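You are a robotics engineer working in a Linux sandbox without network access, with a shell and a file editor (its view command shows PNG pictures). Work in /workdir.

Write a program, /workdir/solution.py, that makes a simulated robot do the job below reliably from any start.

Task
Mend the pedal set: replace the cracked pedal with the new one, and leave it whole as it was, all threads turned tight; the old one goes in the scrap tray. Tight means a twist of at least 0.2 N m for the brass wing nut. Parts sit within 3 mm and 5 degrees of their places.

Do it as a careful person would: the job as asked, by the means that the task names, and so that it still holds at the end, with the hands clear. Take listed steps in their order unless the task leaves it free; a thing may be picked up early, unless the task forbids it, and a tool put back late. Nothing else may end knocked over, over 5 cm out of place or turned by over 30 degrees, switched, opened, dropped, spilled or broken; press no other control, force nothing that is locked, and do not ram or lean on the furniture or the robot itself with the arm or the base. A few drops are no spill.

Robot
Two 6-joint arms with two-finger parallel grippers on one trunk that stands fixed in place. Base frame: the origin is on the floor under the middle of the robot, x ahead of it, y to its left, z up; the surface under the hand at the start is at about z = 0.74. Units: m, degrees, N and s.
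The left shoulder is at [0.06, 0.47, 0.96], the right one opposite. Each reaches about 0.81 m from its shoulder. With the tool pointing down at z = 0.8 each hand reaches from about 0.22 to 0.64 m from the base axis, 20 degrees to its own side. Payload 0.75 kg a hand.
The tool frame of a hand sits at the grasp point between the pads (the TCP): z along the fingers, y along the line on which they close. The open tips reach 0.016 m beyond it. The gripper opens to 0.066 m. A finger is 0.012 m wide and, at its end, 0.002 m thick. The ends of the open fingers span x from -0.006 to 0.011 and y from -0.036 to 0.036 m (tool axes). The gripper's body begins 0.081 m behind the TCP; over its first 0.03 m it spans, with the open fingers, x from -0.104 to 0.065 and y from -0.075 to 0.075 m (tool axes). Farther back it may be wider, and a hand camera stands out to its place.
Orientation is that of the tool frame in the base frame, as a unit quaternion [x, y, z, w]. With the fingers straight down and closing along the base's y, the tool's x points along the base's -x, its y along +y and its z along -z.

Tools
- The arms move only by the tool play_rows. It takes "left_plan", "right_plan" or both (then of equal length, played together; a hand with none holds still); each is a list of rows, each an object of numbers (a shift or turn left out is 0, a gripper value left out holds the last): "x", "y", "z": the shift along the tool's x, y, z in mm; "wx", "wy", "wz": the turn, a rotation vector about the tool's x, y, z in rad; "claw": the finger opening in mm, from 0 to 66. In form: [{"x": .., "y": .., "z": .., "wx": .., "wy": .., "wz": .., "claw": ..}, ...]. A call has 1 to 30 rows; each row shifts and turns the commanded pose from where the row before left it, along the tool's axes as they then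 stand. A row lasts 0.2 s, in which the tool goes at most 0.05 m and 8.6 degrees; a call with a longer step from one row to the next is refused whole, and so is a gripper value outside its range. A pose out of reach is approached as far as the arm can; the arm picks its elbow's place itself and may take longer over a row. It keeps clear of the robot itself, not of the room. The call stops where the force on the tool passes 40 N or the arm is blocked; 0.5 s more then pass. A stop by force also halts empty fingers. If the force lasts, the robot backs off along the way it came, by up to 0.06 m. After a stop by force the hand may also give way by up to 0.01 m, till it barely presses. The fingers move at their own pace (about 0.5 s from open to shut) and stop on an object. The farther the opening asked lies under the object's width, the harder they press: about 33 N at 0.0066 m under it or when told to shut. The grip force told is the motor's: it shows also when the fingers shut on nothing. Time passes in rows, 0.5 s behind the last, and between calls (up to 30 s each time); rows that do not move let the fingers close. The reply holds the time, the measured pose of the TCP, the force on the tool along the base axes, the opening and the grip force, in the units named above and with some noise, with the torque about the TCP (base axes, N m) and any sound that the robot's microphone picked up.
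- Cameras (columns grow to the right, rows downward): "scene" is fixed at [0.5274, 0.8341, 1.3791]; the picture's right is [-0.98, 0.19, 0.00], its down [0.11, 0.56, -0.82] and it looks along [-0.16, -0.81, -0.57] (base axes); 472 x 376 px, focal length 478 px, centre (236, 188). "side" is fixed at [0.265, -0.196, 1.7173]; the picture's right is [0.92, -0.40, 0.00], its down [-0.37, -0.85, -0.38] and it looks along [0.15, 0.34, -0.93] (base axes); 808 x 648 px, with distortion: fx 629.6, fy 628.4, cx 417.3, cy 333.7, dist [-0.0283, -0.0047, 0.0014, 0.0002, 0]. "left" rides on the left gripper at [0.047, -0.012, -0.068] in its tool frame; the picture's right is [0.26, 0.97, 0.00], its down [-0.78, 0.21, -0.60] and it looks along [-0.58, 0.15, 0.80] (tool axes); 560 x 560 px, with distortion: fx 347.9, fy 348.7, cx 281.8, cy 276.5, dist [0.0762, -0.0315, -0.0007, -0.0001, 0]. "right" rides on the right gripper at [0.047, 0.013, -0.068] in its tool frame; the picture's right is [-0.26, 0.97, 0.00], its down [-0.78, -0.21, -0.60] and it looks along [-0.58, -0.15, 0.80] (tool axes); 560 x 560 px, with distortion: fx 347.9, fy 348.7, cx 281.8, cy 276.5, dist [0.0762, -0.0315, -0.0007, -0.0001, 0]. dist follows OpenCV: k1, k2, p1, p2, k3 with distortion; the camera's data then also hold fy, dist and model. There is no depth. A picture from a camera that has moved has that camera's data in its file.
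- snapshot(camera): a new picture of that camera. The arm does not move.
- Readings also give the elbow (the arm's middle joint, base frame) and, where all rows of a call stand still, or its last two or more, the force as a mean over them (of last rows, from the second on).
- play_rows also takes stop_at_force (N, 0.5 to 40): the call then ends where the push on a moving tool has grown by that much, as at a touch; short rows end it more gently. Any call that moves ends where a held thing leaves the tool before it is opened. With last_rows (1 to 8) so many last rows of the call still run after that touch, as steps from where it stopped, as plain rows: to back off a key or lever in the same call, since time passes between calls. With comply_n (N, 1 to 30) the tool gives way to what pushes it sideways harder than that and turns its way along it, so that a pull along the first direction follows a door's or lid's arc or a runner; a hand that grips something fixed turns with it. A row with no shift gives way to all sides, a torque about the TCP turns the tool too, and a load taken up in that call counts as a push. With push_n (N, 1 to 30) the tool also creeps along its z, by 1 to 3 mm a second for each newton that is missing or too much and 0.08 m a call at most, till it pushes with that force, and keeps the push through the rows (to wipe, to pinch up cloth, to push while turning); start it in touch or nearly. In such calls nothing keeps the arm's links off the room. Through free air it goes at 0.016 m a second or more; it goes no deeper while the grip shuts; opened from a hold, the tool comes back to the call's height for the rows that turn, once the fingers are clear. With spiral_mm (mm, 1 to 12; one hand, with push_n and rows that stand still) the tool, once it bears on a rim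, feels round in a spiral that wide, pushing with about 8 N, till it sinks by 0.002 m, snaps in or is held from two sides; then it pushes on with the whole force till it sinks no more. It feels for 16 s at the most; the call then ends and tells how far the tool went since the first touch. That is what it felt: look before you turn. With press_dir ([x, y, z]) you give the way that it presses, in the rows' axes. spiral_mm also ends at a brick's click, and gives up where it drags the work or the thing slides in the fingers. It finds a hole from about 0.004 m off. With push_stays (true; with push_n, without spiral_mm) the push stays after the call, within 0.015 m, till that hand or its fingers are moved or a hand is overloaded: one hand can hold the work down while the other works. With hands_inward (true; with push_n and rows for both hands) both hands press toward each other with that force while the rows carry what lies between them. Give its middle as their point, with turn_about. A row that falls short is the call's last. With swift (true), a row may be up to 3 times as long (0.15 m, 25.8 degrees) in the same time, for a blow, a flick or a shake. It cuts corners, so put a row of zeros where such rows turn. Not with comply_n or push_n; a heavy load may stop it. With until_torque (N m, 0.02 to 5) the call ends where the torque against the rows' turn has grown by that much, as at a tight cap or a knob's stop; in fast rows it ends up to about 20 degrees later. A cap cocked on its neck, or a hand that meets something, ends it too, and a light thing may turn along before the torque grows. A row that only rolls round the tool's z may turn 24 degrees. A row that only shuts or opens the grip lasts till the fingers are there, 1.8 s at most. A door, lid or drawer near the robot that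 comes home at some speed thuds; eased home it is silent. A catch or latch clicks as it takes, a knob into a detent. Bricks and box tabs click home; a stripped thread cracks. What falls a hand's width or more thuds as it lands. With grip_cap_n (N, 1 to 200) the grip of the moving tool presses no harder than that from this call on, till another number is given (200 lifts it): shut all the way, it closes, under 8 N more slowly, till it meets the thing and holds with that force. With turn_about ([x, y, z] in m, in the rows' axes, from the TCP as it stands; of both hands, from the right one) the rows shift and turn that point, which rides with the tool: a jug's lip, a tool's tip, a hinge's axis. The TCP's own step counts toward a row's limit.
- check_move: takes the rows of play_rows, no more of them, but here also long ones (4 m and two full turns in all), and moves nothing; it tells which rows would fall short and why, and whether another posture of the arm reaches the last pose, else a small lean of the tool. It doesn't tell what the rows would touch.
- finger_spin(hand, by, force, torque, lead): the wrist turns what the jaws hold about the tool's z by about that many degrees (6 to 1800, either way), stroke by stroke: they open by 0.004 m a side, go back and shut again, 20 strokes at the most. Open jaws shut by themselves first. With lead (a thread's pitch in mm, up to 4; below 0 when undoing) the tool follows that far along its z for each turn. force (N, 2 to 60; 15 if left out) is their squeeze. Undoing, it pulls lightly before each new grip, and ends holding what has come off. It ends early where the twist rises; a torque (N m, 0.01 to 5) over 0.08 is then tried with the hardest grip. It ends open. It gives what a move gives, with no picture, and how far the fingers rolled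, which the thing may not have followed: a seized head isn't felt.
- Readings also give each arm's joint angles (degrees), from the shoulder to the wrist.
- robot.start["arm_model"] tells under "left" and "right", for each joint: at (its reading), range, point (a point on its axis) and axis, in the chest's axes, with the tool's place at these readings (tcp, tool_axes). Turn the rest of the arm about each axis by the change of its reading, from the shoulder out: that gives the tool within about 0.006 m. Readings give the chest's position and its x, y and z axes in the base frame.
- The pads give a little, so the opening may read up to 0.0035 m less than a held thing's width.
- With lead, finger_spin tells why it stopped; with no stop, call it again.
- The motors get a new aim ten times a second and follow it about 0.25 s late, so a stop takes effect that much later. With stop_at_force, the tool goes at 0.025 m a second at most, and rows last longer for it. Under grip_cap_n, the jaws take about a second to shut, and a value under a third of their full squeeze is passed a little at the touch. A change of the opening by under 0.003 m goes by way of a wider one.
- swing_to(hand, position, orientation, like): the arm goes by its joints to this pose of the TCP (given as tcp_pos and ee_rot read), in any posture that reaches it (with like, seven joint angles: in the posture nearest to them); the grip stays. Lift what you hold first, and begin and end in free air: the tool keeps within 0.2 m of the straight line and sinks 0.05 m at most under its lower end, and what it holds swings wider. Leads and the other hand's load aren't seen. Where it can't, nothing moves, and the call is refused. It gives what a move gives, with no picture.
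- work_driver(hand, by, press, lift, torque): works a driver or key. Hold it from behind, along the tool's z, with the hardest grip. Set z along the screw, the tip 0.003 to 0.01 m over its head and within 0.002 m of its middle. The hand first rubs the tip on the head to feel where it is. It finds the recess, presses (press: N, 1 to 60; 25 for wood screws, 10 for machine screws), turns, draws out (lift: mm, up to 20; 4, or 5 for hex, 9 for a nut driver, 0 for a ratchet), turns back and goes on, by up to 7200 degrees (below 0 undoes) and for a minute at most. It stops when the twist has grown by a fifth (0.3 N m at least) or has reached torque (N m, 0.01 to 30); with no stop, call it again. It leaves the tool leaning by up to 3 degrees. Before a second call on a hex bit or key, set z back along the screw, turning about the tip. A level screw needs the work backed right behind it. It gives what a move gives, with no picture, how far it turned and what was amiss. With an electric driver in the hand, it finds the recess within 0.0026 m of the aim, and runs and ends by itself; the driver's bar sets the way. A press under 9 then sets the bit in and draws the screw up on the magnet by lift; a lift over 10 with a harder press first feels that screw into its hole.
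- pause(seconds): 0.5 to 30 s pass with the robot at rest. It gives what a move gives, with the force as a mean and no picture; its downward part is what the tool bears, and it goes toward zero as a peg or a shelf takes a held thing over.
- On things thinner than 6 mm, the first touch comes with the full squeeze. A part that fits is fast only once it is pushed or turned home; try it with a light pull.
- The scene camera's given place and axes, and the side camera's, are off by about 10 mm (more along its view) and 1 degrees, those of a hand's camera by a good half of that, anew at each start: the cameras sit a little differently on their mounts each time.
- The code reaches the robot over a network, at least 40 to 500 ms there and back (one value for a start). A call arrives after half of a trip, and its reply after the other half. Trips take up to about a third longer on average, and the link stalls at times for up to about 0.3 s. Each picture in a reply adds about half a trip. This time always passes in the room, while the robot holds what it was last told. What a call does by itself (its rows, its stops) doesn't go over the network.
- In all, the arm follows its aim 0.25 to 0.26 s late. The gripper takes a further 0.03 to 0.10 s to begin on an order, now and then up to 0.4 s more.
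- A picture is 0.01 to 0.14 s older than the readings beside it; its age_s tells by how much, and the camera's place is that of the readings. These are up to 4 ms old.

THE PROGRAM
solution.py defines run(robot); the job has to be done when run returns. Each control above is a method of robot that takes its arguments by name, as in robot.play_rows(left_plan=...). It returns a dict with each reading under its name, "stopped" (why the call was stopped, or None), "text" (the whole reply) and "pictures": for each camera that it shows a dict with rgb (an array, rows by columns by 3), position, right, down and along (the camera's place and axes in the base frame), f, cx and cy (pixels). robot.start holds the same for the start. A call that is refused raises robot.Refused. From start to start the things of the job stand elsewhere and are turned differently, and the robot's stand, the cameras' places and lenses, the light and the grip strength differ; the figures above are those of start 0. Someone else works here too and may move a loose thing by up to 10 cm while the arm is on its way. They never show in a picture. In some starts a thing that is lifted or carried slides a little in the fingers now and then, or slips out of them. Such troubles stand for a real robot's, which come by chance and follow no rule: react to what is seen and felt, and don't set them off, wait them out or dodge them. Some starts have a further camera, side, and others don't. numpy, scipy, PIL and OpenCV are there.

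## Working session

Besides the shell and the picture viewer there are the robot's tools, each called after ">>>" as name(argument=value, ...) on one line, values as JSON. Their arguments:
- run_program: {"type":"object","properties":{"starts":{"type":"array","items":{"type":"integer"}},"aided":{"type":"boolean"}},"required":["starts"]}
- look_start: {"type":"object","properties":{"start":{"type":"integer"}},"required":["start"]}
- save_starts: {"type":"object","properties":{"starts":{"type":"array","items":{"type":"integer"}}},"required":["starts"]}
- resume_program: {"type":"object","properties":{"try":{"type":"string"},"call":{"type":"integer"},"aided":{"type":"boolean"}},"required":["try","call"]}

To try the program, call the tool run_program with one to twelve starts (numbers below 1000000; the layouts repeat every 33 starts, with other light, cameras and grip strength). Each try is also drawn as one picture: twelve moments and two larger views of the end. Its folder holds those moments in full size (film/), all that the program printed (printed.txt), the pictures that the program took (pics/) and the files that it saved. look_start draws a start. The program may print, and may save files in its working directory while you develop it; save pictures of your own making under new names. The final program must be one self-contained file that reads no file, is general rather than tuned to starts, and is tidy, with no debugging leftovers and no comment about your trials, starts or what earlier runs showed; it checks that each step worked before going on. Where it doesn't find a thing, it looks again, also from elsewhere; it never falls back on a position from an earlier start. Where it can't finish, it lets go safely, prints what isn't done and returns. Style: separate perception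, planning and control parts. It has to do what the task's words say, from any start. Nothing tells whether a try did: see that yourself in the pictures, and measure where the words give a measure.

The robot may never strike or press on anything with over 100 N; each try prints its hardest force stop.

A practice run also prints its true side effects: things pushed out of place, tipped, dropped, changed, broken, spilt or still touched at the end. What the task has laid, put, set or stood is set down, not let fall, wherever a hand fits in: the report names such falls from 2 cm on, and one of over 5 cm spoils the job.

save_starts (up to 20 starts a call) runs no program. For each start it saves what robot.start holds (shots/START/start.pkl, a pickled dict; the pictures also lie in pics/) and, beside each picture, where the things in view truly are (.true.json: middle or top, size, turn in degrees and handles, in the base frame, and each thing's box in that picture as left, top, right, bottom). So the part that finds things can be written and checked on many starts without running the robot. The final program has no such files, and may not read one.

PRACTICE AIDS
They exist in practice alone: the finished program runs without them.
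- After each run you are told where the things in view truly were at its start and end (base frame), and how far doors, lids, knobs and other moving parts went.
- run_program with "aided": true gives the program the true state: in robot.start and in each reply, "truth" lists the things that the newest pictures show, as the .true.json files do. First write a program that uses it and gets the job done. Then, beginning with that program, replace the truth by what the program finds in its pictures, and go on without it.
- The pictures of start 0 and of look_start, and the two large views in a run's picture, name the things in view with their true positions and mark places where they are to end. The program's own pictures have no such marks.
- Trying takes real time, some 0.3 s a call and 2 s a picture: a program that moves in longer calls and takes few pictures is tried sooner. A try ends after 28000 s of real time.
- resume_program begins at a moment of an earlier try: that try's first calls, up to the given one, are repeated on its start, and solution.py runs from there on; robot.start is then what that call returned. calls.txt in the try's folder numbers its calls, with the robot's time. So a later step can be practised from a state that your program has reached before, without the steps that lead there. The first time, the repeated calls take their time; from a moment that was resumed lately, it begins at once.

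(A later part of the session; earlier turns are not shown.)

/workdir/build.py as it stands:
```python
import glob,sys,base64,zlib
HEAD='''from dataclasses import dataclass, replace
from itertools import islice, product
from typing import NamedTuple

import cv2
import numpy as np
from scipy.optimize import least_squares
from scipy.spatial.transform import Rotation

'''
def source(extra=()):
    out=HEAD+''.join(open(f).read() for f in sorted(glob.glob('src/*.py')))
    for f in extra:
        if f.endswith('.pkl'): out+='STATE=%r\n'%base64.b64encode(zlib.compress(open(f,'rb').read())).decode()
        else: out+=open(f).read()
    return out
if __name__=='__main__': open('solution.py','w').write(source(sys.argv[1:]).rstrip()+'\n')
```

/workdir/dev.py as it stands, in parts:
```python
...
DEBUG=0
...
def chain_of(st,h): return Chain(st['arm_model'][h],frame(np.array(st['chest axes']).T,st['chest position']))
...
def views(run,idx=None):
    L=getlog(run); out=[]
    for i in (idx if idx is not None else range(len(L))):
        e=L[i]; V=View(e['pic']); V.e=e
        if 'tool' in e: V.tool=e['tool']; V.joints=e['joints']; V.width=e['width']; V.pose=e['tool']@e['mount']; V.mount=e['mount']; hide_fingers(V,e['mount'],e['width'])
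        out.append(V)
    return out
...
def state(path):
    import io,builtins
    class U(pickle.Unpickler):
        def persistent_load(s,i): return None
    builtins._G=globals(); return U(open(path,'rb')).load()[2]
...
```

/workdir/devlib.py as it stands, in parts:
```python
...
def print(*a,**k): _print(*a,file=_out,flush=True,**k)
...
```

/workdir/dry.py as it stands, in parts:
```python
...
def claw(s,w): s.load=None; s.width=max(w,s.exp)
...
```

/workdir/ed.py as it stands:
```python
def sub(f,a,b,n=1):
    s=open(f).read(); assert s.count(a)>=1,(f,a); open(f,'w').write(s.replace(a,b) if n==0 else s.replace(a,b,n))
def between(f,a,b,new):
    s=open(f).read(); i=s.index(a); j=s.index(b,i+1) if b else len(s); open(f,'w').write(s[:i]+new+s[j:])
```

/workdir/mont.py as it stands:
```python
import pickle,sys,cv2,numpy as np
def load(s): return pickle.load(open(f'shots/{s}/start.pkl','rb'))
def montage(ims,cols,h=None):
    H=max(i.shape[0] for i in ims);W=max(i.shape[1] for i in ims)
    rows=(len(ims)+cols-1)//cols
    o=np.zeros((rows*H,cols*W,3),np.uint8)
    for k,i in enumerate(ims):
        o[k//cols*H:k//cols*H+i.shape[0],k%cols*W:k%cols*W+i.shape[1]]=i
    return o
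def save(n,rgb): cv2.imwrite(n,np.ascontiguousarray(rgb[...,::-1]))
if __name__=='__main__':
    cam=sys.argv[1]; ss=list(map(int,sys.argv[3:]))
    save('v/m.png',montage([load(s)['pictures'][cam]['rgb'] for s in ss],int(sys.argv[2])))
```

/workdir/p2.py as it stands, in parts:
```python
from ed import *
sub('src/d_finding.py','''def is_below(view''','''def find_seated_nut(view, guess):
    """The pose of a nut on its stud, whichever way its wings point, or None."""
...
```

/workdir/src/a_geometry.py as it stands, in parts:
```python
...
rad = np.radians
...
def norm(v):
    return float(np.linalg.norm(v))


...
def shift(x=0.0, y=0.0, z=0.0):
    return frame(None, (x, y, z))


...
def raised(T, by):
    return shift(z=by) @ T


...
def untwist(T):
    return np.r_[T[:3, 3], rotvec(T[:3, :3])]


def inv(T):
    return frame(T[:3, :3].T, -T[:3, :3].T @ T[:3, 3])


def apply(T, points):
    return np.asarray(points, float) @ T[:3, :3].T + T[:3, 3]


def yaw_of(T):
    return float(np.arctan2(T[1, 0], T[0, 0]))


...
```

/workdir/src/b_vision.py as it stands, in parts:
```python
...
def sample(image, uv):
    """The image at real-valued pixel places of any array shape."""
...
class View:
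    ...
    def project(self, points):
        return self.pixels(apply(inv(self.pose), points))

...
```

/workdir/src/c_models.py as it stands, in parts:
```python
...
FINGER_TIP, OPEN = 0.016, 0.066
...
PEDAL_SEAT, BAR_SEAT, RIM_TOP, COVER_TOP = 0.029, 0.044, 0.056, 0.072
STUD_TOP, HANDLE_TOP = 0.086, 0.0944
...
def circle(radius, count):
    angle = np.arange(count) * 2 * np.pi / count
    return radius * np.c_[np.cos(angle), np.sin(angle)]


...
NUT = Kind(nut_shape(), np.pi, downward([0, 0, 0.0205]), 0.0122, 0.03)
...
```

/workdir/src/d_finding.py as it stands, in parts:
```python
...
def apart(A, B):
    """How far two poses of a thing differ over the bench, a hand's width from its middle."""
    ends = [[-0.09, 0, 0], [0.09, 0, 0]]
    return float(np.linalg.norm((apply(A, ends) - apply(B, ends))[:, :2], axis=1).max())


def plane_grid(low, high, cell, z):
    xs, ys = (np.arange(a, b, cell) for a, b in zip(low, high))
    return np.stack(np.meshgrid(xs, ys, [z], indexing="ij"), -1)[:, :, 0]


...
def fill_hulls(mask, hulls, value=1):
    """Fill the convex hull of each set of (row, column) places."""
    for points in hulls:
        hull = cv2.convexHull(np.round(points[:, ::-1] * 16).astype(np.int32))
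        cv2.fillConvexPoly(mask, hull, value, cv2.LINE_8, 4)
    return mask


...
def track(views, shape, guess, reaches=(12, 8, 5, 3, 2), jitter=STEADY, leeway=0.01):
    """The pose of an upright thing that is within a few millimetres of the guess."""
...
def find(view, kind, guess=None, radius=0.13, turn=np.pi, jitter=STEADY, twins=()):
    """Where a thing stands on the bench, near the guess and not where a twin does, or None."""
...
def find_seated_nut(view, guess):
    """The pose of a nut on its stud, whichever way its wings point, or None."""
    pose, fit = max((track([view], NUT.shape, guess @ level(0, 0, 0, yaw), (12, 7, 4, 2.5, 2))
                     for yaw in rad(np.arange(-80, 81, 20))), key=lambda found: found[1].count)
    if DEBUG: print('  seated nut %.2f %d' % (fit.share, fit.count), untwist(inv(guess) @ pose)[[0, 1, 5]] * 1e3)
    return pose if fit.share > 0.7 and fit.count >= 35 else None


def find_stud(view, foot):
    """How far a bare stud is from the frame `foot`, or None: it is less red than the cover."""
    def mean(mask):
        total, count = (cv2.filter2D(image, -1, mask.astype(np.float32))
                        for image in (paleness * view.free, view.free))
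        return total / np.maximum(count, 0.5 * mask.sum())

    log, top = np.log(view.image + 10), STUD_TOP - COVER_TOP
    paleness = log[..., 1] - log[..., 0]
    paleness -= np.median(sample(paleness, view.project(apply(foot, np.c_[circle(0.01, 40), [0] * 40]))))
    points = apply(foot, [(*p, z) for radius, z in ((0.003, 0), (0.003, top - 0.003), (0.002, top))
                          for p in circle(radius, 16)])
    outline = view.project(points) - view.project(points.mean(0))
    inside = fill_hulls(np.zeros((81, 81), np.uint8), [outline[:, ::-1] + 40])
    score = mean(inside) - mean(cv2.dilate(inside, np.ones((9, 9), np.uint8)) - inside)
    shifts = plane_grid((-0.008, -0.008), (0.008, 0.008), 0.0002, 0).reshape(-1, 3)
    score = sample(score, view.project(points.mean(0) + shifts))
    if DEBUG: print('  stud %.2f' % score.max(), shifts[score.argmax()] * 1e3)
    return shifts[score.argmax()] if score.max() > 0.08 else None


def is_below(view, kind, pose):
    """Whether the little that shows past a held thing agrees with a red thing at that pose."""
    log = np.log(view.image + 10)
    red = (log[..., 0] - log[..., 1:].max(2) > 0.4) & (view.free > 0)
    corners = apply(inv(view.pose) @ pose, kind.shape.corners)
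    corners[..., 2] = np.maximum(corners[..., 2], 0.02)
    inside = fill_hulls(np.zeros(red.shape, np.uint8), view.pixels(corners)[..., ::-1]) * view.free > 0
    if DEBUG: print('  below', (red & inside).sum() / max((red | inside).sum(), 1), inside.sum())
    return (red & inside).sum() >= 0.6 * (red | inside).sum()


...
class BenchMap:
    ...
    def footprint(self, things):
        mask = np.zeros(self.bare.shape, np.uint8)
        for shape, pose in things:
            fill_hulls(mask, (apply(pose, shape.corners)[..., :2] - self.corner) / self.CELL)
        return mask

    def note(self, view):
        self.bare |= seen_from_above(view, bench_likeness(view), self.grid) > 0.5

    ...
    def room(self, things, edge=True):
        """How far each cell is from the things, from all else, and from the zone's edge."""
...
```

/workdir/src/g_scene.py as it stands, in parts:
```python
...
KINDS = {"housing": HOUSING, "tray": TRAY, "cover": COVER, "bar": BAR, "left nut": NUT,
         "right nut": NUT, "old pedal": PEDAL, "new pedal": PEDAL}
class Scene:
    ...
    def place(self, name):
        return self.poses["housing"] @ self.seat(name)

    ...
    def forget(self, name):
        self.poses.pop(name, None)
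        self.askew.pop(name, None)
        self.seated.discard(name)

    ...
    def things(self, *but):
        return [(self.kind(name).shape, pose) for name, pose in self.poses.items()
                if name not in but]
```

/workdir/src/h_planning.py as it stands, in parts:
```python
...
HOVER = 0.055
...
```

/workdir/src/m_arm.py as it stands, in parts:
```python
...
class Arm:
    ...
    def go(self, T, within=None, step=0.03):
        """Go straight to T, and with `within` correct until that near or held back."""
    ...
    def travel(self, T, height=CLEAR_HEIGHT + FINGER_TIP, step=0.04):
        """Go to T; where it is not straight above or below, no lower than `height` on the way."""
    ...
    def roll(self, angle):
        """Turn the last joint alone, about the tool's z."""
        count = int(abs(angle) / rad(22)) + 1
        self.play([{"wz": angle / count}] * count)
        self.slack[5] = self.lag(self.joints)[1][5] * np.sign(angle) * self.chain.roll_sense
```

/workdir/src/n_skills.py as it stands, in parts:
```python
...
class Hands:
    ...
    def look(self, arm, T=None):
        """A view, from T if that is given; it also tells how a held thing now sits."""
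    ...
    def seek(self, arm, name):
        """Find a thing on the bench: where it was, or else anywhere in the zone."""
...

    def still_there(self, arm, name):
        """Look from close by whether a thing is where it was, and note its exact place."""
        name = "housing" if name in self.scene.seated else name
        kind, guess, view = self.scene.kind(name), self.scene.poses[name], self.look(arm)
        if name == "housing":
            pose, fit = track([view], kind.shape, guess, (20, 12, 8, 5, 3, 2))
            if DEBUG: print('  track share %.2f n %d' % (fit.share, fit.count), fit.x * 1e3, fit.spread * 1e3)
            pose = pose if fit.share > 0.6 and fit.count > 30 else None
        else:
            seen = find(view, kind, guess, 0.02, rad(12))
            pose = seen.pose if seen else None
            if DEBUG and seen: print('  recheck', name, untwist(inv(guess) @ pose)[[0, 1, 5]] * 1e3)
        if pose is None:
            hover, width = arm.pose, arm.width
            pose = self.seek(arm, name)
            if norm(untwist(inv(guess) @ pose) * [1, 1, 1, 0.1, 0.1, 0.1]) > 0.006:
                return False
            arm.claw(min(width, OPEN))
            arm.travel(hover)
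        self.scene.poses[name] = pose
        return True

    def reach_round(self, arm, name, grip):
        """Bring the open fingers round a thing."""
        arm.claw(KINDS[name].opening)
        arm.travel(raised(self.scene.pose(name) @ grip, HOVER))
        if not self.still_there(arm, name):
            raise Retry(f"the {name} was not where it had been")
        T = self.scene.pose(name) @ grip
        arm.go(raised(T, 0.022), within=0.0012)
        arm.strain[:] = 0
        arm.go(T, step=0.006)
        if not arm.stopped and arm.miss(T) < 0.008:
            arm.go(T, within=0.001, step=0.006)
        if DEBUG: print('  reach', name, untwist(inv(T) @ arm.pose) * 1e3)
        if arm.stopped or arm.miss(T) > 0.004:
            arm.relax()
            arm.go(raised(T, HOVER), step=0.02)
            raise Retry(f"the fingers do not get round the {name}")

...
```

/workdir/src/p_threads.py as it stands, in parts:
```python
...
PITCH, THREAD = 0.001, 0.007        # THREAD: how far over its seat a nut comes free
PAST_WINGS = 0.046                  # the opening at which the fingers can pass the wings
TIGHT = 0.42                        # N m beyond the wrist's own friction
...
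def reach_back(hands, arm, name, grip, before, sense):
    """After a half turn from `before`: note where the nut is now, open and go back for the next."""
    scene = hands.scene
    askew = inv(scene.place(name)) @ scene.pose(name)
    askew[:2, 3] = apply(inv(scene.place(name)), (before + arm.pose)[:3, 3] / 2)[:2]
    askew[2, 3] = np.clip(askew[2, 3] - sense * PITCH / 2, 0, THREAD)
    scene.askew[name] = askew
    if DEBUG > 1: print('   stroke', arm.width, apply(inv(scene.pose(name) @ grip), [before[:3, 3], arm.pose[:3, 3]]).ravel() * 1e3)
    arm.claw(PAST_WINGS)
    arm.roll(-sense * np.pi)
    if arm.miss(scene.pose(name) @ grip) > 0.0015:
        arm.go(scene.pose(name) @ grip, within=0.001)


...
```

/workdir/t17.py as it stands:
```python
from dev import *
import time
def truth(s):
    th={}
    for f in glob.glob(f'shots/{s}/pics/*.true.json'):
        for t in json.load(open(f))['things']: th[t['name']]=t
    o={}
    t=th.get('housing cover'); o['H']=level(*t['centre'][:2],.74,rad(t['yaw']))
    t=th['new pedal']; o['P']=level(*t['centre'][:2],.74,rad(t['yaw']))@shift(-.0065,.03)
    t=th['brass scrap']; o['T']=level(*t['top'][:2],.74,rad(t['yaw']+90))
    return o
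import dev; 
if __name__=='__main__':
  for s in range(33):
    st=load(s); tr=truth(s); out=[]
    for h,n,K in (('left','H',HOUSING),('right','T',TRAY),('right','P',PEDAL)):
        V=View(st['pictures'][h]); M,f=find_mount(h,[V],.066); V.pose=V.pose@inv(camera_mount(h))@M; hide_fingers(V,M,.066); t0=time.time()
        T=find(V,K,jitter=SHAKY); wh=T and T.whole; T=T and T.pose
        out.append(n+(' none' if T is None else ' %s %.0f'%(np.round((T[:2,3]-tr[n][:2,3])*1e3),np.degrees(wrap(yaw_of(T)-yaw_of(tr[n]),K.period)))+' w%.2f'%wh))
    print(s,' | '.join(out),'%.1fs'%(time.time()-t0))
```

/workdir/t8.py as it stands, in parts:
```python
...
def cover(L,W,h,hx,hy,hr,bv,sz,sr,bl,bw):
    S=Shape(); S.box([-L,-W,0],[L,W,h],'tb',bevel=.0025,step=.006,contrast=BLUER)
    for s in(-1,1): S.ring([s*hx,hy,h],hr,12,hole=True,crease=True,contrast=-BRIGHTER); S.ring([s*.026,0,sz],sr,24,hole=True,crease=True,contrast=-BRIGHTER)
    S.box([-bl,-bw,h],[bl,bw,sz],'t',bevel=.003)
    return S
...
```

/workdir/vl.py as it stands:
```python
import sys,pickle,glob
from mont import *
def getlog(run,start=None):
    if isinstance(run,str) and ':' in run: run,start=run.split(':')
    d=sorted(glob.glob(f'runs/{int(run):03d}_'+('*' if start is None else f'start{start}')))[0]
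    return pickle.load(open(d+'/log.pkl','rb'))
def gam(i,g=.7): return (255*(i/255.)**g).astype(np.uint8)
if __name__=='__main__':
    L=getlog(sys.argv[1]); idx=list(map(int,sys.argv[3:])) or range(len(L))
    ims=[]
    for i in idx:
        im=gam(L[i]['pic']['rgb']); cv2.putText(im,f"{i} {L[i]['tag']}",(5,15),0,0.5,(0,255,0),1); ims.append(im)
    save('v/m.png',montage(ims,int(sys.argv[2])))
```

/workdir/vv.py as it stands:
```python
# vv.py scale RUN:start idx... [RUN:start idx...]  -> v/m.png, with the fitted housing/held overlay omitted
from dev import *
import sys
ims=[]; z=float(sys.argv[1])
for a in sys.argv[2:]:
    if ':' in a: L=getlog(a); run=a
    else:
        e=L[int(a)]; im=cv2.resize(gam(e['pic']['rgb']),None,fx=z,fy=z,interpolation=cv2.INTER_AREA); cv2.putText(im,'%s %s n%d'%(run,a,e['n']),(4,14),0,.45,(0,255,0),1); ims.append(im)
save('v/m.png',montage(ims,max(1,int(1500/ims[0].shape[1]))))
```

View /workdir/v/mstud.png

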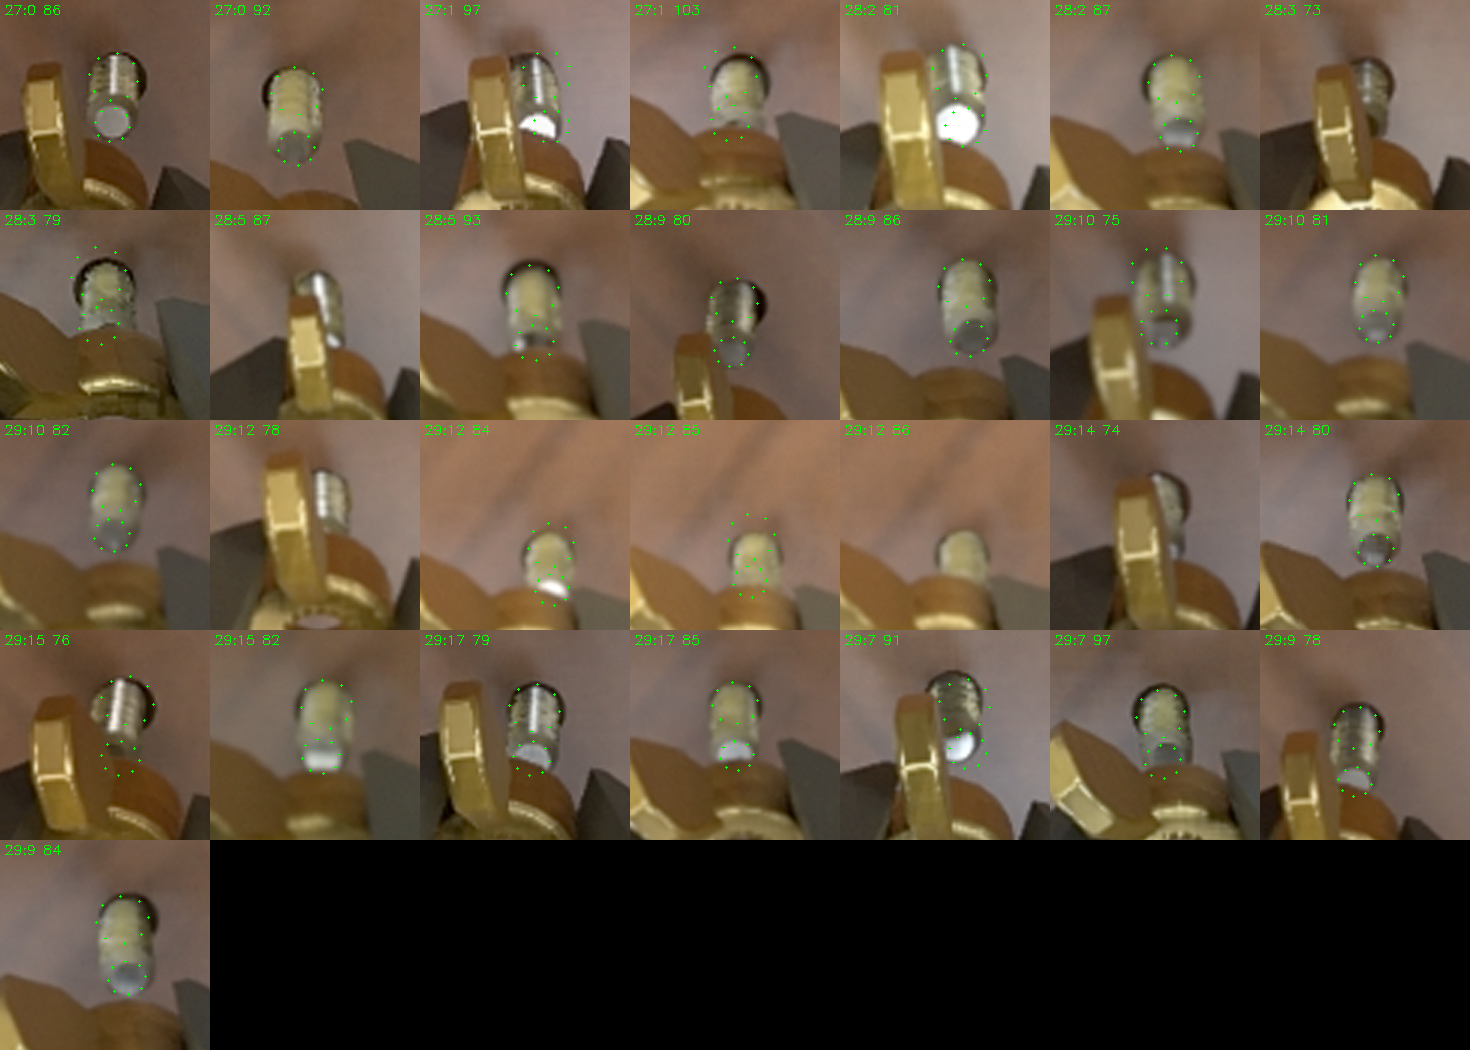

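View /workdir/v/mnut.png

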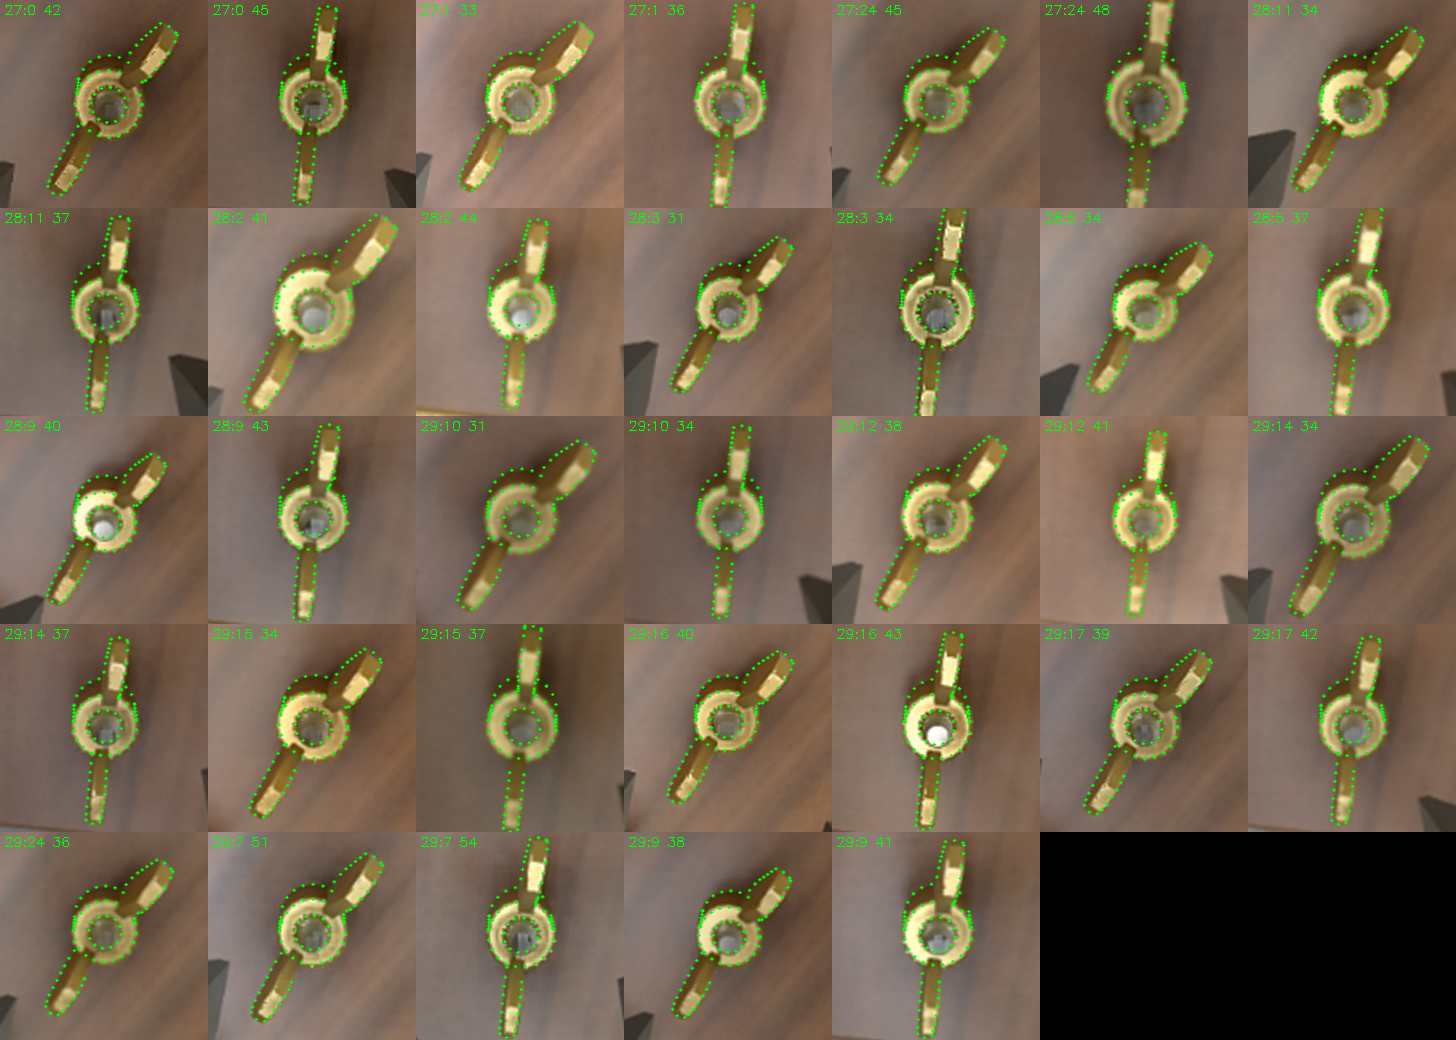

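```bash
cd /workdir && cat dry.py; sed -n 1,60p runs/029_start8/trace.txt | cut -c1-170; ls runs/029_start8 runs/029_start8/film; cat > t34.py <<'EOF'
from dev import *
J=state('runs/029_start8/state_2.pkl'); B=J.scene.bench
L=getlog('29:8'); VV=views('29:8',range(len(L)-6,len(L)))
for V in VV: V.front=B.front; B.note(V)
im=np.dstack([B.bare*150+B.footprint(J.scene.things())*100,B.bare*150,np.clip(B.room(J.scene.things())*4000,0,255)]).astype(np.uint8)[::-1,::-1]
im=cv2.resize(im,None,fx=5,fy=5,interpolation=cv2.INTER_NEAREST)
m=montage([cv2.resize(gam(V.rgb),(400,400)) for V in VV[:3]],3)
save('v/m.png',np.vstack([np.pad(im,((0,0),(0,max(0,1200-im.shape[1])),(0,0)))[:,:1200],m]))
EOF
python3 t34.py
```

```text
import sys,time
from t17 import *
import dev
class Fake:
    def __init__(s,st): s.start=st
LOG=[]; ROUTES=[[]]; import os; STOP=int(os.environ.get('STOP',99))
def follow(self,way,lead=1.0,**o):
    for q in way:
        lim=self.chain.limits
        if (q<lim[:,0]).any() or (q>lim[:,1]).any(): LOG.append('LIMIT %s'%np.degrees(q).round())
        if abs(q-self.joints).max()>rad(30): LOG.append('JUMP %s %s'%(np.degrees(self.joints).round(),np.degrees(q).round()))
        self.joints=q
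Arm.follow=follow
def claw(s,w): s.load=None; s.width=max(w,s.exp)
Arm.claw=claw
Arm.roll=lambda s,a,**o:s.follow([s.joints+np.eye(6)[5]*a*s.chain.roll_sense*k/8 for k in range(1,9)])
Arm.relax=lambda s:None
def play(s,rows,**o):
    s.n=getattr(s,'n',0)+1; s.stopped=None; s.torque=np.array([0,0,.1 if o else .9]); s.roll(sum(r.get('wz',0) for r in rows))
    if o and s.n>2: s.stopped='t'
Arm.play=play
def look(self,arm,T=None):
    if T is not None: arm.travel(T)
Hands.look=look
def still(self,arm,name): arm.exp=KINDS[name].width; return True
Arm.exp=0
Hands.still_there=still
dev.aim=lambda h,a:None
Hands.agree=lambda s,n,b:s.seek(s.use('left'),n)
Hands.map_bench=lambda s:None
Arm.look=lambda s:None
dev.find_dragged=lambda v,k,e:e
dev.is_below=lambda *a:True
dev.dull_slots=lambda *a:[]
def setup(s,edit=None):
    st=load(s); tr=truth(s); J=Job(Fake(st)); P=dict(housing=tr['H'],tray=tr['T']); P['new pedal']=tr['P']
    if edit: edit(P)
    J.scene.bench=BenchMap({8:.3,31:.2}.get(s,tr['T'][0,3]-.225))
    g=J.scene.bench.grid; ty=round((tr['T'][1,3]+.002)/.05)*.05-.002 if s not in(8,31) else -.302; tx=tr['T'][0,3]
    card=max(.63,max(apply(P[n],KINDS[n].shape.corners)[...,0].max() for n in ('housing','new pedal'))+.02)
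    J.scene.bench.bare=(g[...,1]>ty-.095)&(g[...,1]<ty+.74)&~((abs(g[...,1]-ty-.696)<.014)&(abs(g[...,0]-tx)<.13))&(g[...,0]<card)
    def seek(self,arm,name):
        T=self.scene.poses.setdefault(name,P.get(name)); n=len(list(islice(overviews(arm,apply(T,KINDS[name].shape.corners).reshape(-1,3),.29),2)))
        if n<2: LOG.append('FEW VIEWS %s %d'%(name,n))
        return T
    def calibrate(self,arm,name):
        V=calibration_views(arm,apply(self.seek(arm,name),[0,0,.04])); 
        if len(V)<6: LOG.append('CAL %d'%len(V))
        for T in V: arm.travel(T)
        return []
    Hands.seek=seek; Hands.calibrate=calibrate; dev.right_way_round=lambda v,h:h; dev.tarnished_slot=lambda v,h:.06
    return J
def picture(J,ims):
    b=J.scene.bench; im=np.dstack([b.bare*120+60]*3).astype(np.uint8)
    im[b.footprint([(HOUSING.shape,T) for T in ROUTES[-1]])>0]=(120,120,200); im[b.footprint([(HOUSING.shape,J.home)])>0]=(150,150,220); im[b.footprint([(PEDAL.shape,J.p0)])>0]=(150,220,220)
    for (n,T),c in zip(J.scene.poses.items(),[(130,70,30),(200,30,30),(255,220,0),(255,0,255),(0,0,255),(170,100,50),(255,255,200),(0,90,0)]): im[b.footprint([(KINDS[n].shape,T)])>0]=c
    im=cv2.resize(np.ascontiguousarray(im[::-1,::-1]),None,fx=1.25,fy=1.25,interpolation=cv2.INTER_NEAREST); ims.append(np.pad(im,((2,2),(2,2),(0,0))))
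if __name__=='__main__':
    ims=[]; S=list(map(int,sys.argv[1:])) or range(33); dev.DEBUG=len(S)==1
    for s in S:
        LOG.clear(); t0=time.time(); J=setup(s); J.p0=truth(s)['P']
        sl=Hands.slide; Hands.slide=lambda self,arm,name,g,r,w=.004,sl=sl:(ROUTES.append(r) if name=='housing' else 0,LOG.append('slide %s %s'%(arm.hand,name)),sl(self,arm,name,g,r))
        try:
            for k,(w,f,*a) in enumerate(J.steps()):
                J.attempt(f,*a)
                if k==7: picture(J,ims)
                if k==STOP: break
        except Stuck as e: LOG.append('STUCK %s'%e)
        Hands.slide=sl
        print(s,'%.0fs'%(time.time()-t0),[l for l in LOG if l!='slide left housing'][:5],flush=True); len(ims)<S.index(s)+1 and picture(J,ims); cv2.putText(ims[-1],str(s),(3,14),0,.5,(255,0,0),2)
    save(os.environ.get('OUT','v/m.png'),montage(ims,5))
== survey call 0 t 0 cpu 1
 seek housing False (array([536.4 , 146.85]), '-86.8', '0.82')
 seek housing True (array([540.42, 145.97]), '-86.5', '0.85')
  offsets 6 [-0.   -0.08 -0.    0.13  0.2   1.33] [ 0.   -0.08  0.18 -0.02 -0.04  2.04] [0.01 0.08 0.12 0.04 0.06 0.09] [0.75 0.95 0.95 0.96 0.9  0.91]
 seek tray True (array([ 537.06, -200.99]), '-11.4', '0.97')
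  offsets 6 [ 0.   -0.02  0.15 -3.54 -0.09 -0.58] [ 0.    0.02  0.37 -4.03 -0.16 -1.04] [0.01 0.08 0.12 0.06 0.06 0.13] [1.   0.97 1.   1.   0.98 0.96]
 seek new pedal True (array([578.39, -67.91]), '-103.5', '1.00')
 seek new pedal True (array([578.14, -67.66]), '-103.9', '1.00')
 seek new pedal True (array([574.68, -55.74]), '-102.9', '1.00')
  first joints [0.36 0.92] [ 2.31 -7.95 -1.44] [-0.08  0.28 -0.42]
 front 0.29800000000000015 work [380.5   79.22]
CHECKPOINT 1 call 42
== arrange call 42 t 96 cpu 13
 draw right [-0.06  0.   -0.    0.    0.35  0.  ] [ 0.53 -0.08] -103.28420056541401
 seek new pedal True (array([571.94, -59.56]), '-102.8', '1.00')
  reach new pedal [ 0.39 -0.01 -0.5  -1.88  0.16  8.41]
  width 0.0153
   slide [-1.2   2.63  0.53  3.13  6.9   2.2 ] [12.6 14.   0.3] [ 0.21 -0.06  0.16  0.03  0.35  0.19] 0.0153
   slide [ 0.04 -0.21  0.59  5.46  1.53 -6.26] [10.8 12.9 -0.7] [ 0.1  -0.12  0.15  0.34  0.37 -0.35] 0.0153
 seek new pedal True (array([533.21, -77.97]), '-103.3', '1.00')
 stage to [ 0.52 -0.31] -100.0 [-0.    0.   -0.   -0.    0.17  0.  ]
  recheck new pedal [-14.55 -55.78   1.16]
  reach new pedal [ 1.73 -5.27 -5.   21.95  8.84 -1.84]
again: the fingers do not get round the new pedal
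 stage to [ 0.48 -0.3 ] -100.0 [0. 0. 0. 0. 0. 0.]
  recheck new pedal [ -9.42 -30.53  14.98]
  reach new pedal [-0.32 -0.39 -0.11  0.58 -2.87  0.16]
  width 0.0157
  held firm 0.61 39 [ 0.17  0.08 -1.4   0.34 -6.99 -1.44] slid 0.64 41 [  0.13   0.07  -1.4    0.42 -10.27  -1.6 ] 
  held firm 0.78 49 [ 0.1  -0.01  0.49 -0.15 -4.5  -2.54] slid 0.79 50 [ 0.08 -0.01  0.47 -0.12 -6.61 -2.7 ] 
  lay new pedal [ 0.47 -1.14 -0.58 -0.37 -5.88  4.06] [-7.1 -3.5  2.1]
 seek new pedal True (array([ 479.1 , -300.05]), '-100.3', '1.00')
 route gap 0.1 11 left
  track share 0.95 n 108 [ 0.27  0.01 -0.84] [0.32 0.33 1.49]
  reach housing [ 0.29 -0.23 -0.42  2.1  -3.23 -3.04]
  width 0.0419
   slide [-13.29  17.99   0.32  24.87  -3.27  34.34] [ 24.3 -11.1  -5.1] [ 1.84  0.15 -0.26  0.71  1.29 -0.25] 0.042
   slide [-6.65  3.67  0.29 -1.17 16.52  4.92] [20.2 -8.  -4.9] [ 2.27 -0.23  0.45  1.41  0.27 -0.31] 0.0417
   slide [-1.03  1.03  0.67  0.95 -3.35  5.24] [19.  -7.7 -5. ] [ 2.49 -0.09  0.24  1.33  0.46 -0.33] 0.0417
   slide [-0.   -1.86  0.87 -0.25  3.77 -4.58] [ 7.1  2.4 -0.1] [ 2.33  0.48  0.24  1.4   0.43 -0.36] 0.0417
   slide [-8.15  5.32  0.88 -0.02 12.27  6.58] [-1.5 16.3  4.3] [ 3.12  0.49  0.21  1.87 -0.02 -0.14] 0.0417
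  dragged 0.81 70 [  1.49  -0.2   -0.86   0.03 -12.27  -6.98]
  slid housing [-6.67  5.12  0.88  0.   -0.   -0.4 ] [-1.5 16.3  4.3] 0.0417 0.033925450680583544
  dragged 0.81 70 [ 3.53 -3.67 -0.47 -1.46 -1.39 -5.96]
  slid housing [-0.58 -0.61  0.48  0.    0.   -3.54] [-1.5 16.   4.6] 0.0415 0.038324432214820056
  track share 0.97 n 110 [-0.33  0.44  0.24] [0.32 0.33 1.5 ]
 housing off [-0.91 -0.17  0.    0.    0.   -3.3 ]
 seek housing True (array([384.75,  77.22]), '-90.0', '0.77')
  offsets 6 [ 0.92  0.08  0.44 -4.33 -0.14 -1.65] [ 0.92 -0.07  0.74 -4.41 -0.14 -1.41] [0.01 0.09 0.15 0.04 0.07 0.09] [0.77 0.94 0.96 0.94 0.92 0.9 ]
CHECKPOINT 2 call 156
== choose_spots call 156 t 289 cpu 23
 seek housing True (array([381.21,  79.97]), '-90.1', '0.84')
 spot cover [0.45 0.29] 180.0
Traceback (most recent call last):
  File "solution.py", line 2240, in run
    J.attempt(step,*a); J.k+=1; checkpoint(R,J,str(J.k))
    ~~~~~~~~~^^^^^^^^^
  File "solution.py", line 1915, in attempt
    return step(*arguments)
  File "solution.py", line 2041, in choose_spots
runs/029_start8:
calls.txt
film
film.png
log.pkl
pics
printed.txt
solution.py
state_1.pkl
state_2.pkl
trace.txt

runs/029_start8/film:
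00_0s.png
01_19s.png
02_38s.png
03_71s.png
04_90s.png
05_111s.png
06_132s.png
07_156s.png
08_184s.png
09_235s.png
10_282s.png
11_325s.png
```

View /workdir/v/m.png

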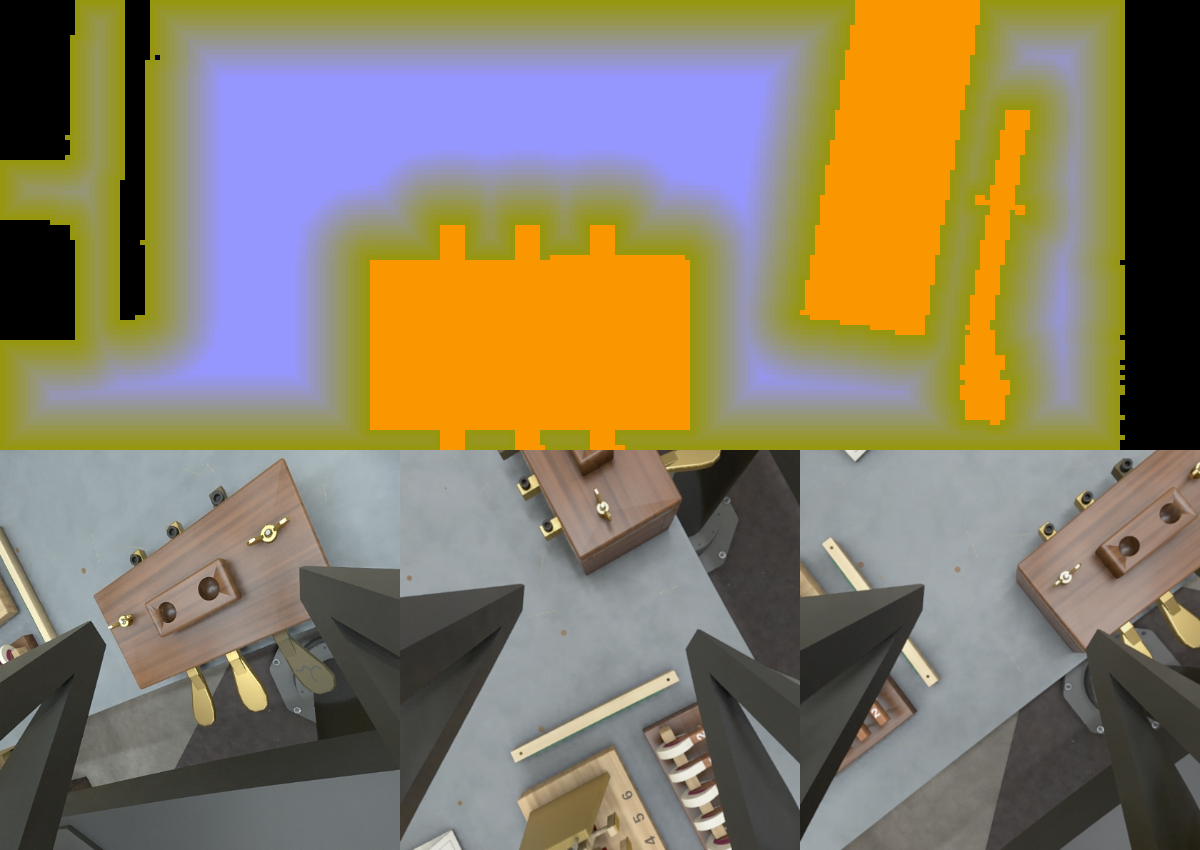

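```bash
cd /workdir && tail -32 runs/028_start11/trace.txt | cut -c1-200; tail -8 runs/028_start11/calls.txt | cut -c1-200; cat runs/028_start11/printed.txt | tail -5; grep -l "held thing left" runs/*/trace.txt; grep -c SLID runs/02[5-9]*/trace.txt
```

```text
  held firm 0.82 55 [ 0.35  0.11 -0.79  0.78  6.07 -7.08] slid 0.84 56 [ 0.44  0.11 -0.87  0.26  8.19 -7.06] 
  lay right nut [-0.85  0.33  0.84  3.46 -2.68 -3.68] [-7.4 -4.3  6.7]
CHECKPOINT 5 call 380
== take_off_cover call 380 t 706 cpu 26
  track share 0.82 n 89 [ -1.05  -1.   -12.58] [0.32 0.33 1.48]
  reach cover [1.48 0.19 0.42 2.14 2.96 2.54]
  width 0.0417
  held firm 0.96 94 [-0.19 -0.05 -0.71 -2.64 -3.86 -1.27] slid 0.96 94 [-0.48 -0.05 -0.84 -2.61 -6.81 -1.14] 
~~~~~~~~~~~^^^^^^^^^
  File "solution.py", line 1312, in follow
    while way and not self.play_part(way[:24], lead):
                      ~~~~~~~~~~~~~~^^^^^^^^^^^^^^^^
  File "solution.py", line 1324, in play_part
    if self.play_aims(np.array(aims) + self.strain):
       ~~~~~~~~~~~~~~^^^^^^^^^^^^^^^^^^^^^^^^^^^^^^
  File "solution.py", line 1343, in play_aims
    self.play(rows[k:k + 30])
    ~~~~~~~~~^^^^^^^^^^^^^^^^
  File "solution.py", line 1242, in play
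    raise Dropped(f"the {self.load} slipped out")
<run_path>.Dropped: the cover slipped out

During handling of the above exception, another exception occurred:

Traceback (most recent call last):
  File "solution.py", line 2143, in run
    J.attempt(step,*a); J.k+=1; checkpoint(R,J,str(J.k))
    ~~~~~~~~~^^^^^^^^^
  File "solution.py", line 1856, in attempt
    raise Stuck(str(trouble))
<run_path>.Stuck: the cover slipped out

393 731.3 s play_rows
394 732.4 s play_rows
395 734.3 s play_rows
396 736.4 s play_rows
397 736.8 s snapshot
398 741.9 s play_rows
399 742.3 s snapshot
400 742.9 s snapshot
FAILED take_off_cover 398 Stuck('the cover slipped out')
runs/029_start24/trace.txt
runs/025_start28/trace.txt:0
runs/027_start0/trace.txt:0
runs/027_start1/trace.txt:0
runs/027_start24/trace.txt:0
runs/028_start10/trace.txt:0
runs/028_start11/trace.txt:1
runs/028_start2/trace.txt:0
runs/028_start3/trace.txt:0
runs/028_start5/trace.txt:3
runs/028_start7/trace.txt:0
runs/028_start8/trace.txt:0
runs/028_start9/trace.txt:2
runs/029_start10/trace.txt:2
runs/029_start12/trace.txt:2
runs/029_start14/trace.txt:0
runs/029_start15/trace.txt:3
runs/029_start16/trace.txt:6
runs/029_start17/trace.txt:1
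runs/029_start24/trace.txt:0
runs/029_start7/trace.txt:1
runs/029_start8/trace.txt:0
runs/029_start9/trace.txt:0
```

```bash
cd /workdir && python3 - <<'EOF'
from dev import *
L=getlog('28:11'); print(len(L))
for i in range(len(L)-4,len(L)): e=L[i]; print(i,e['n'],e['cam'],e['tool'][:3,3],e['width'])
J=state('runs/028_start11/state_5.pkl'); print(J.scene.poses['housing'][:2,3],J.spots['cover'][0][:2,3],yaw_of(J.spots['cover'][0]))
EOF
ls runs/028_start11 ; cat runs/028_start11/calls.txt | head -3; python3 vv.py .66 28:11 -4 -3 -2 -1
```

```text
44
40 385 left [0.349 0.02  0.881] 0.0661
41 397 left [0.354 0.026 0.868] 0.0417
42 399 left [0.409 0.245 0.81 ] 0.0316
43 400 right [ 0.299 -0.471  1.001] 0.03
[0.356 0.023] [0.407 0.244] 0.0
calls.txt
film
film.png
log.pkl
pics
printed.txt
solution.py
state_1.pkl
state_2.pkl
state_3.pkl
state_4.pkl
state_5.pkl
trace.txt
1 4.9 s play_rows
2 7.9 s play_rows
3 8.3 s snapshot
```

View /workdir/v/m.png

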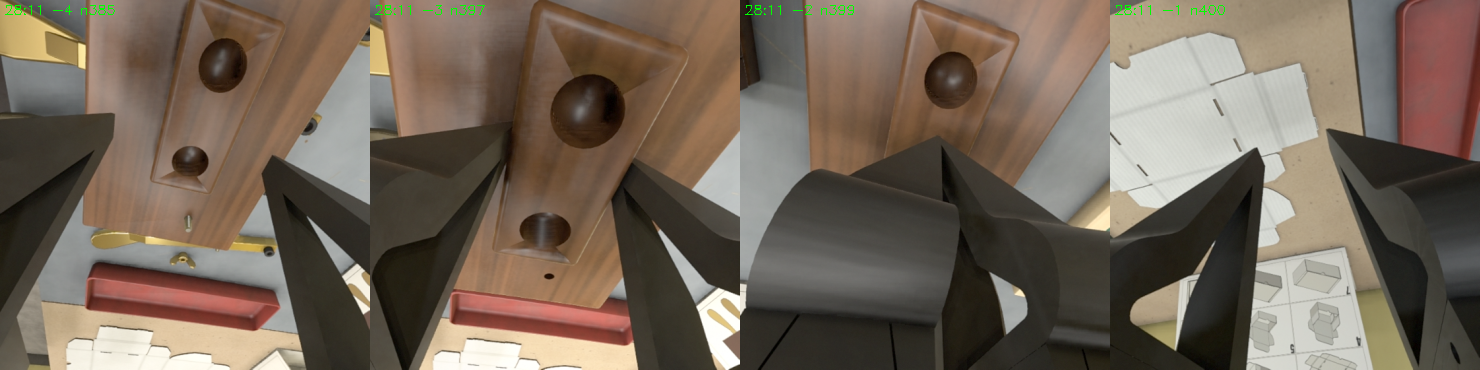

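```bash
cd /workdir && python3 - <<'EOF'
from dev import *
st=pickle.load(open('shots/0/start.pkl','rb')); print(np.degrees(chain_of(st,'left').limits))
EOF
cat > p3.py <<'EOF'
from ed import *
# stud must be wholly in sight
between('src/d_finding.py','def find_stud','def is_below','''def find_stud(view, foot):
    """How far a bare stud is from the frame `foot`, or None: it is less red than the cover."""
    def mean(image, mask):
        return cv2.filter2D(image * view.free, -1, mask.astype(np.float32) / mask.sum())

    log, top = np.log(view.image + 10), STUD_TOP - COVER_TOP
    paleness = log[..., 1] - log[..., 0]
    around = apply(foot, np.c_[circle(0.01, 40), np.zeros(40)])
    paleness -= np.median(sample(paleness, view.project(around)))
    points = apply(foot, [(*p, z) for radius, z in ((0.003, 0), (0.003, top - 0.003), (0.002, top))
                          for p in circle(radius, 16)])
    outline = view.project(points) - view.project(points.mean(0))
    inside = fill_hulls(np.zeros((81, 81), np.uint8), [outline[:, ::-1] + 40])
    ring = cv2.dilate(inside, np.ones((9, 9), np.uint8)) - inside
    shifts = plane_grid((-0.008, -0.008), (0.008, 0.008), 0.0002, 0).reshape(-1, 3)
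    uv = view.project(points.mean(0) + shifts)
    score = sample(mean(paleness, inside) - mean(paleness, ring), uv)
    best = score.argmax()
    in_sight = sample(mean(1, inside), uv)[best]
    if DEBUG: print('  stud %.2f %.2f' % (score[best], in_sight), shifts[best] * 1e3)
    return shifts[best] if score[best] > 0.07 and in_sight > 0.9 else None


''')
between('src/n_skills.py','    def still_there','    def reach_round','''    def still_there(self, arm, name):
        """Look from close by whether a thing is where it was, and note its exact place."""
        scene, view = self.scene, self.look(arm)
        whole = "housing" if name in scene.seated else name
        kind, guess = scene.kind(whole), scene.poses[whole]
        if whole == "housing":
            pose, fit = track([view], kind.shape, guess, (20, 12, 8, 5, 3, 2))
            if DEBUG: print('  track share %.2f n %d' % (fit.share, fit.count), fit.x * 1e3, fit.spread * 1e3)
            pose = pose if fit.share > 0.6 and fit.count > 30 else None
        else:
            seen = find(view, kind, guess, 0.02, rad(12))
            pose = seen.pose if seen and apart(seen.pose, guess) < 0.012 + 0.03 * (kind is NUT) else None
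            if DEBUG and seen: print('  recheck', name, untwist(inv(guess) @ seen.pose)[[0, 1, 5]] * 1e3)
        if pose is None:
            hover, width = arm.pose, arm.width
            pose = self.seek(arm, whole)
            if norm(untwist(inv(guess) @ pose) * [1, 1, 1, 0.1, 0.1, 0.1]) > 0.006:
                return False
            arm.claw(min(width, OPEN))
            arm.travel(hover)
        scene.poses[whole] = pose
        return name == whole or KINDS[name] is not NUT or self.nut_as_known(view, name)

    def nut_as_known(self, view, name):
        """Note exactly how a nut sits on its stud; True if its wings point the way they did."""
        scene, guess = self.scene, self.scene.pose(name)
        pose = find_seated_nut(view, guess)
        if pose is None or norm((pose - scene.place(name))[:2, 3]) > 0.005:
            scene.forget(name)
            raise Lost(name, guess)
        scene.askew[name] = inv(scene.place(name)) @ pose
        return abs(yaw_of(inv(guess) @ pose)) < rad(15)

''')
sub('src/n_skills.py','''        arm.claw(KINDS[name].opening)
        arm.go(raised(arm.pose, HOVER), step=0.02)''','''        arm.claw(np.clip(arm.width + 0.012, KINDS[name].opening, OPEN))
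        arm.go(raised(arm.pose, HOVER), step=0.02)''')
sub('src/p_threads.py','PAST_WINGS = 0.046','PAST_WINGS = 0.052')
sub('src/p_threads.py','''    arm.claw(PAST_WINGS)
    arm.roll(-sense * np.pi)
''','''    arm.claw(PAST_WINGS)
    if (off := norm((arm.pose - scene.pose(name))[:2, 3])) > 0.003:
        arm.go(shift(*(scene.pose(name) - arm.pose)[:2, 3]) @ arm.pose, within=off / 3)
    arm.roll(-sense * np.pi)
''')
EOF
python3 p3.py; grep -h "stroke " runs/029_start{12,24,10}/trace.txt | awk 'NR%7==1' | cut -c1-100 | head -40
```

```text
[[-175.  175.]
 [-104.   70.]
 [   2.  178.]
 [-175.  175.]
 [-105.  126.]
 [-175.  175.]]
   stroke 0.0118 [-2.23 -0.88  0.08  2.23  0.88 -0.19]
   stroke 0.0121 [-0.27  0.    0.27  0.27 -0.   -0.12]
   stroke 0.0121 [ 0.32 -0.14  0.18 -0.32  0.14  0.07]
   stroke 0.0123 [-0.44  0.14  0.59  0.44 -0.14  0.37]
   stroke 0.0121 [ 0.15  0.01  0.92 -0.15 -0.01  0.71]
   stroke 0.0122 [ 0.52 -0.11 -0.12 -0.52  0.11  0.18]
   stroke 0.012 [-2.78  0.07  0.48  2.78 -0.07  0.99]
   stroke 0.0119 [-1.16 -0.11 -0.83  1.16  0.11 -0.21]
   stroke 0.0122 [ 0.38  0.01  0.68 -0.38 -0.01  0.2 ]
   stroke 0.0121 [ 0.11  0.    2.79 -0.11 -0.    2.3 ]
   stroke 0.0118 [ 0.86 -0.01  0.5  -0.86  0.01  0.12]
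   stroke 0.0121 [ 0.34  0.08 -0.43 -0.34 -0.08 -0.84]
   stroke 0.012 [ 0.62  0.23 -0.14 -0.62 -0.23 -0.63]
   stroke 0.012 [ 0.19 -0.07 -0.09 -0.19  0.07  0.3 ]
```

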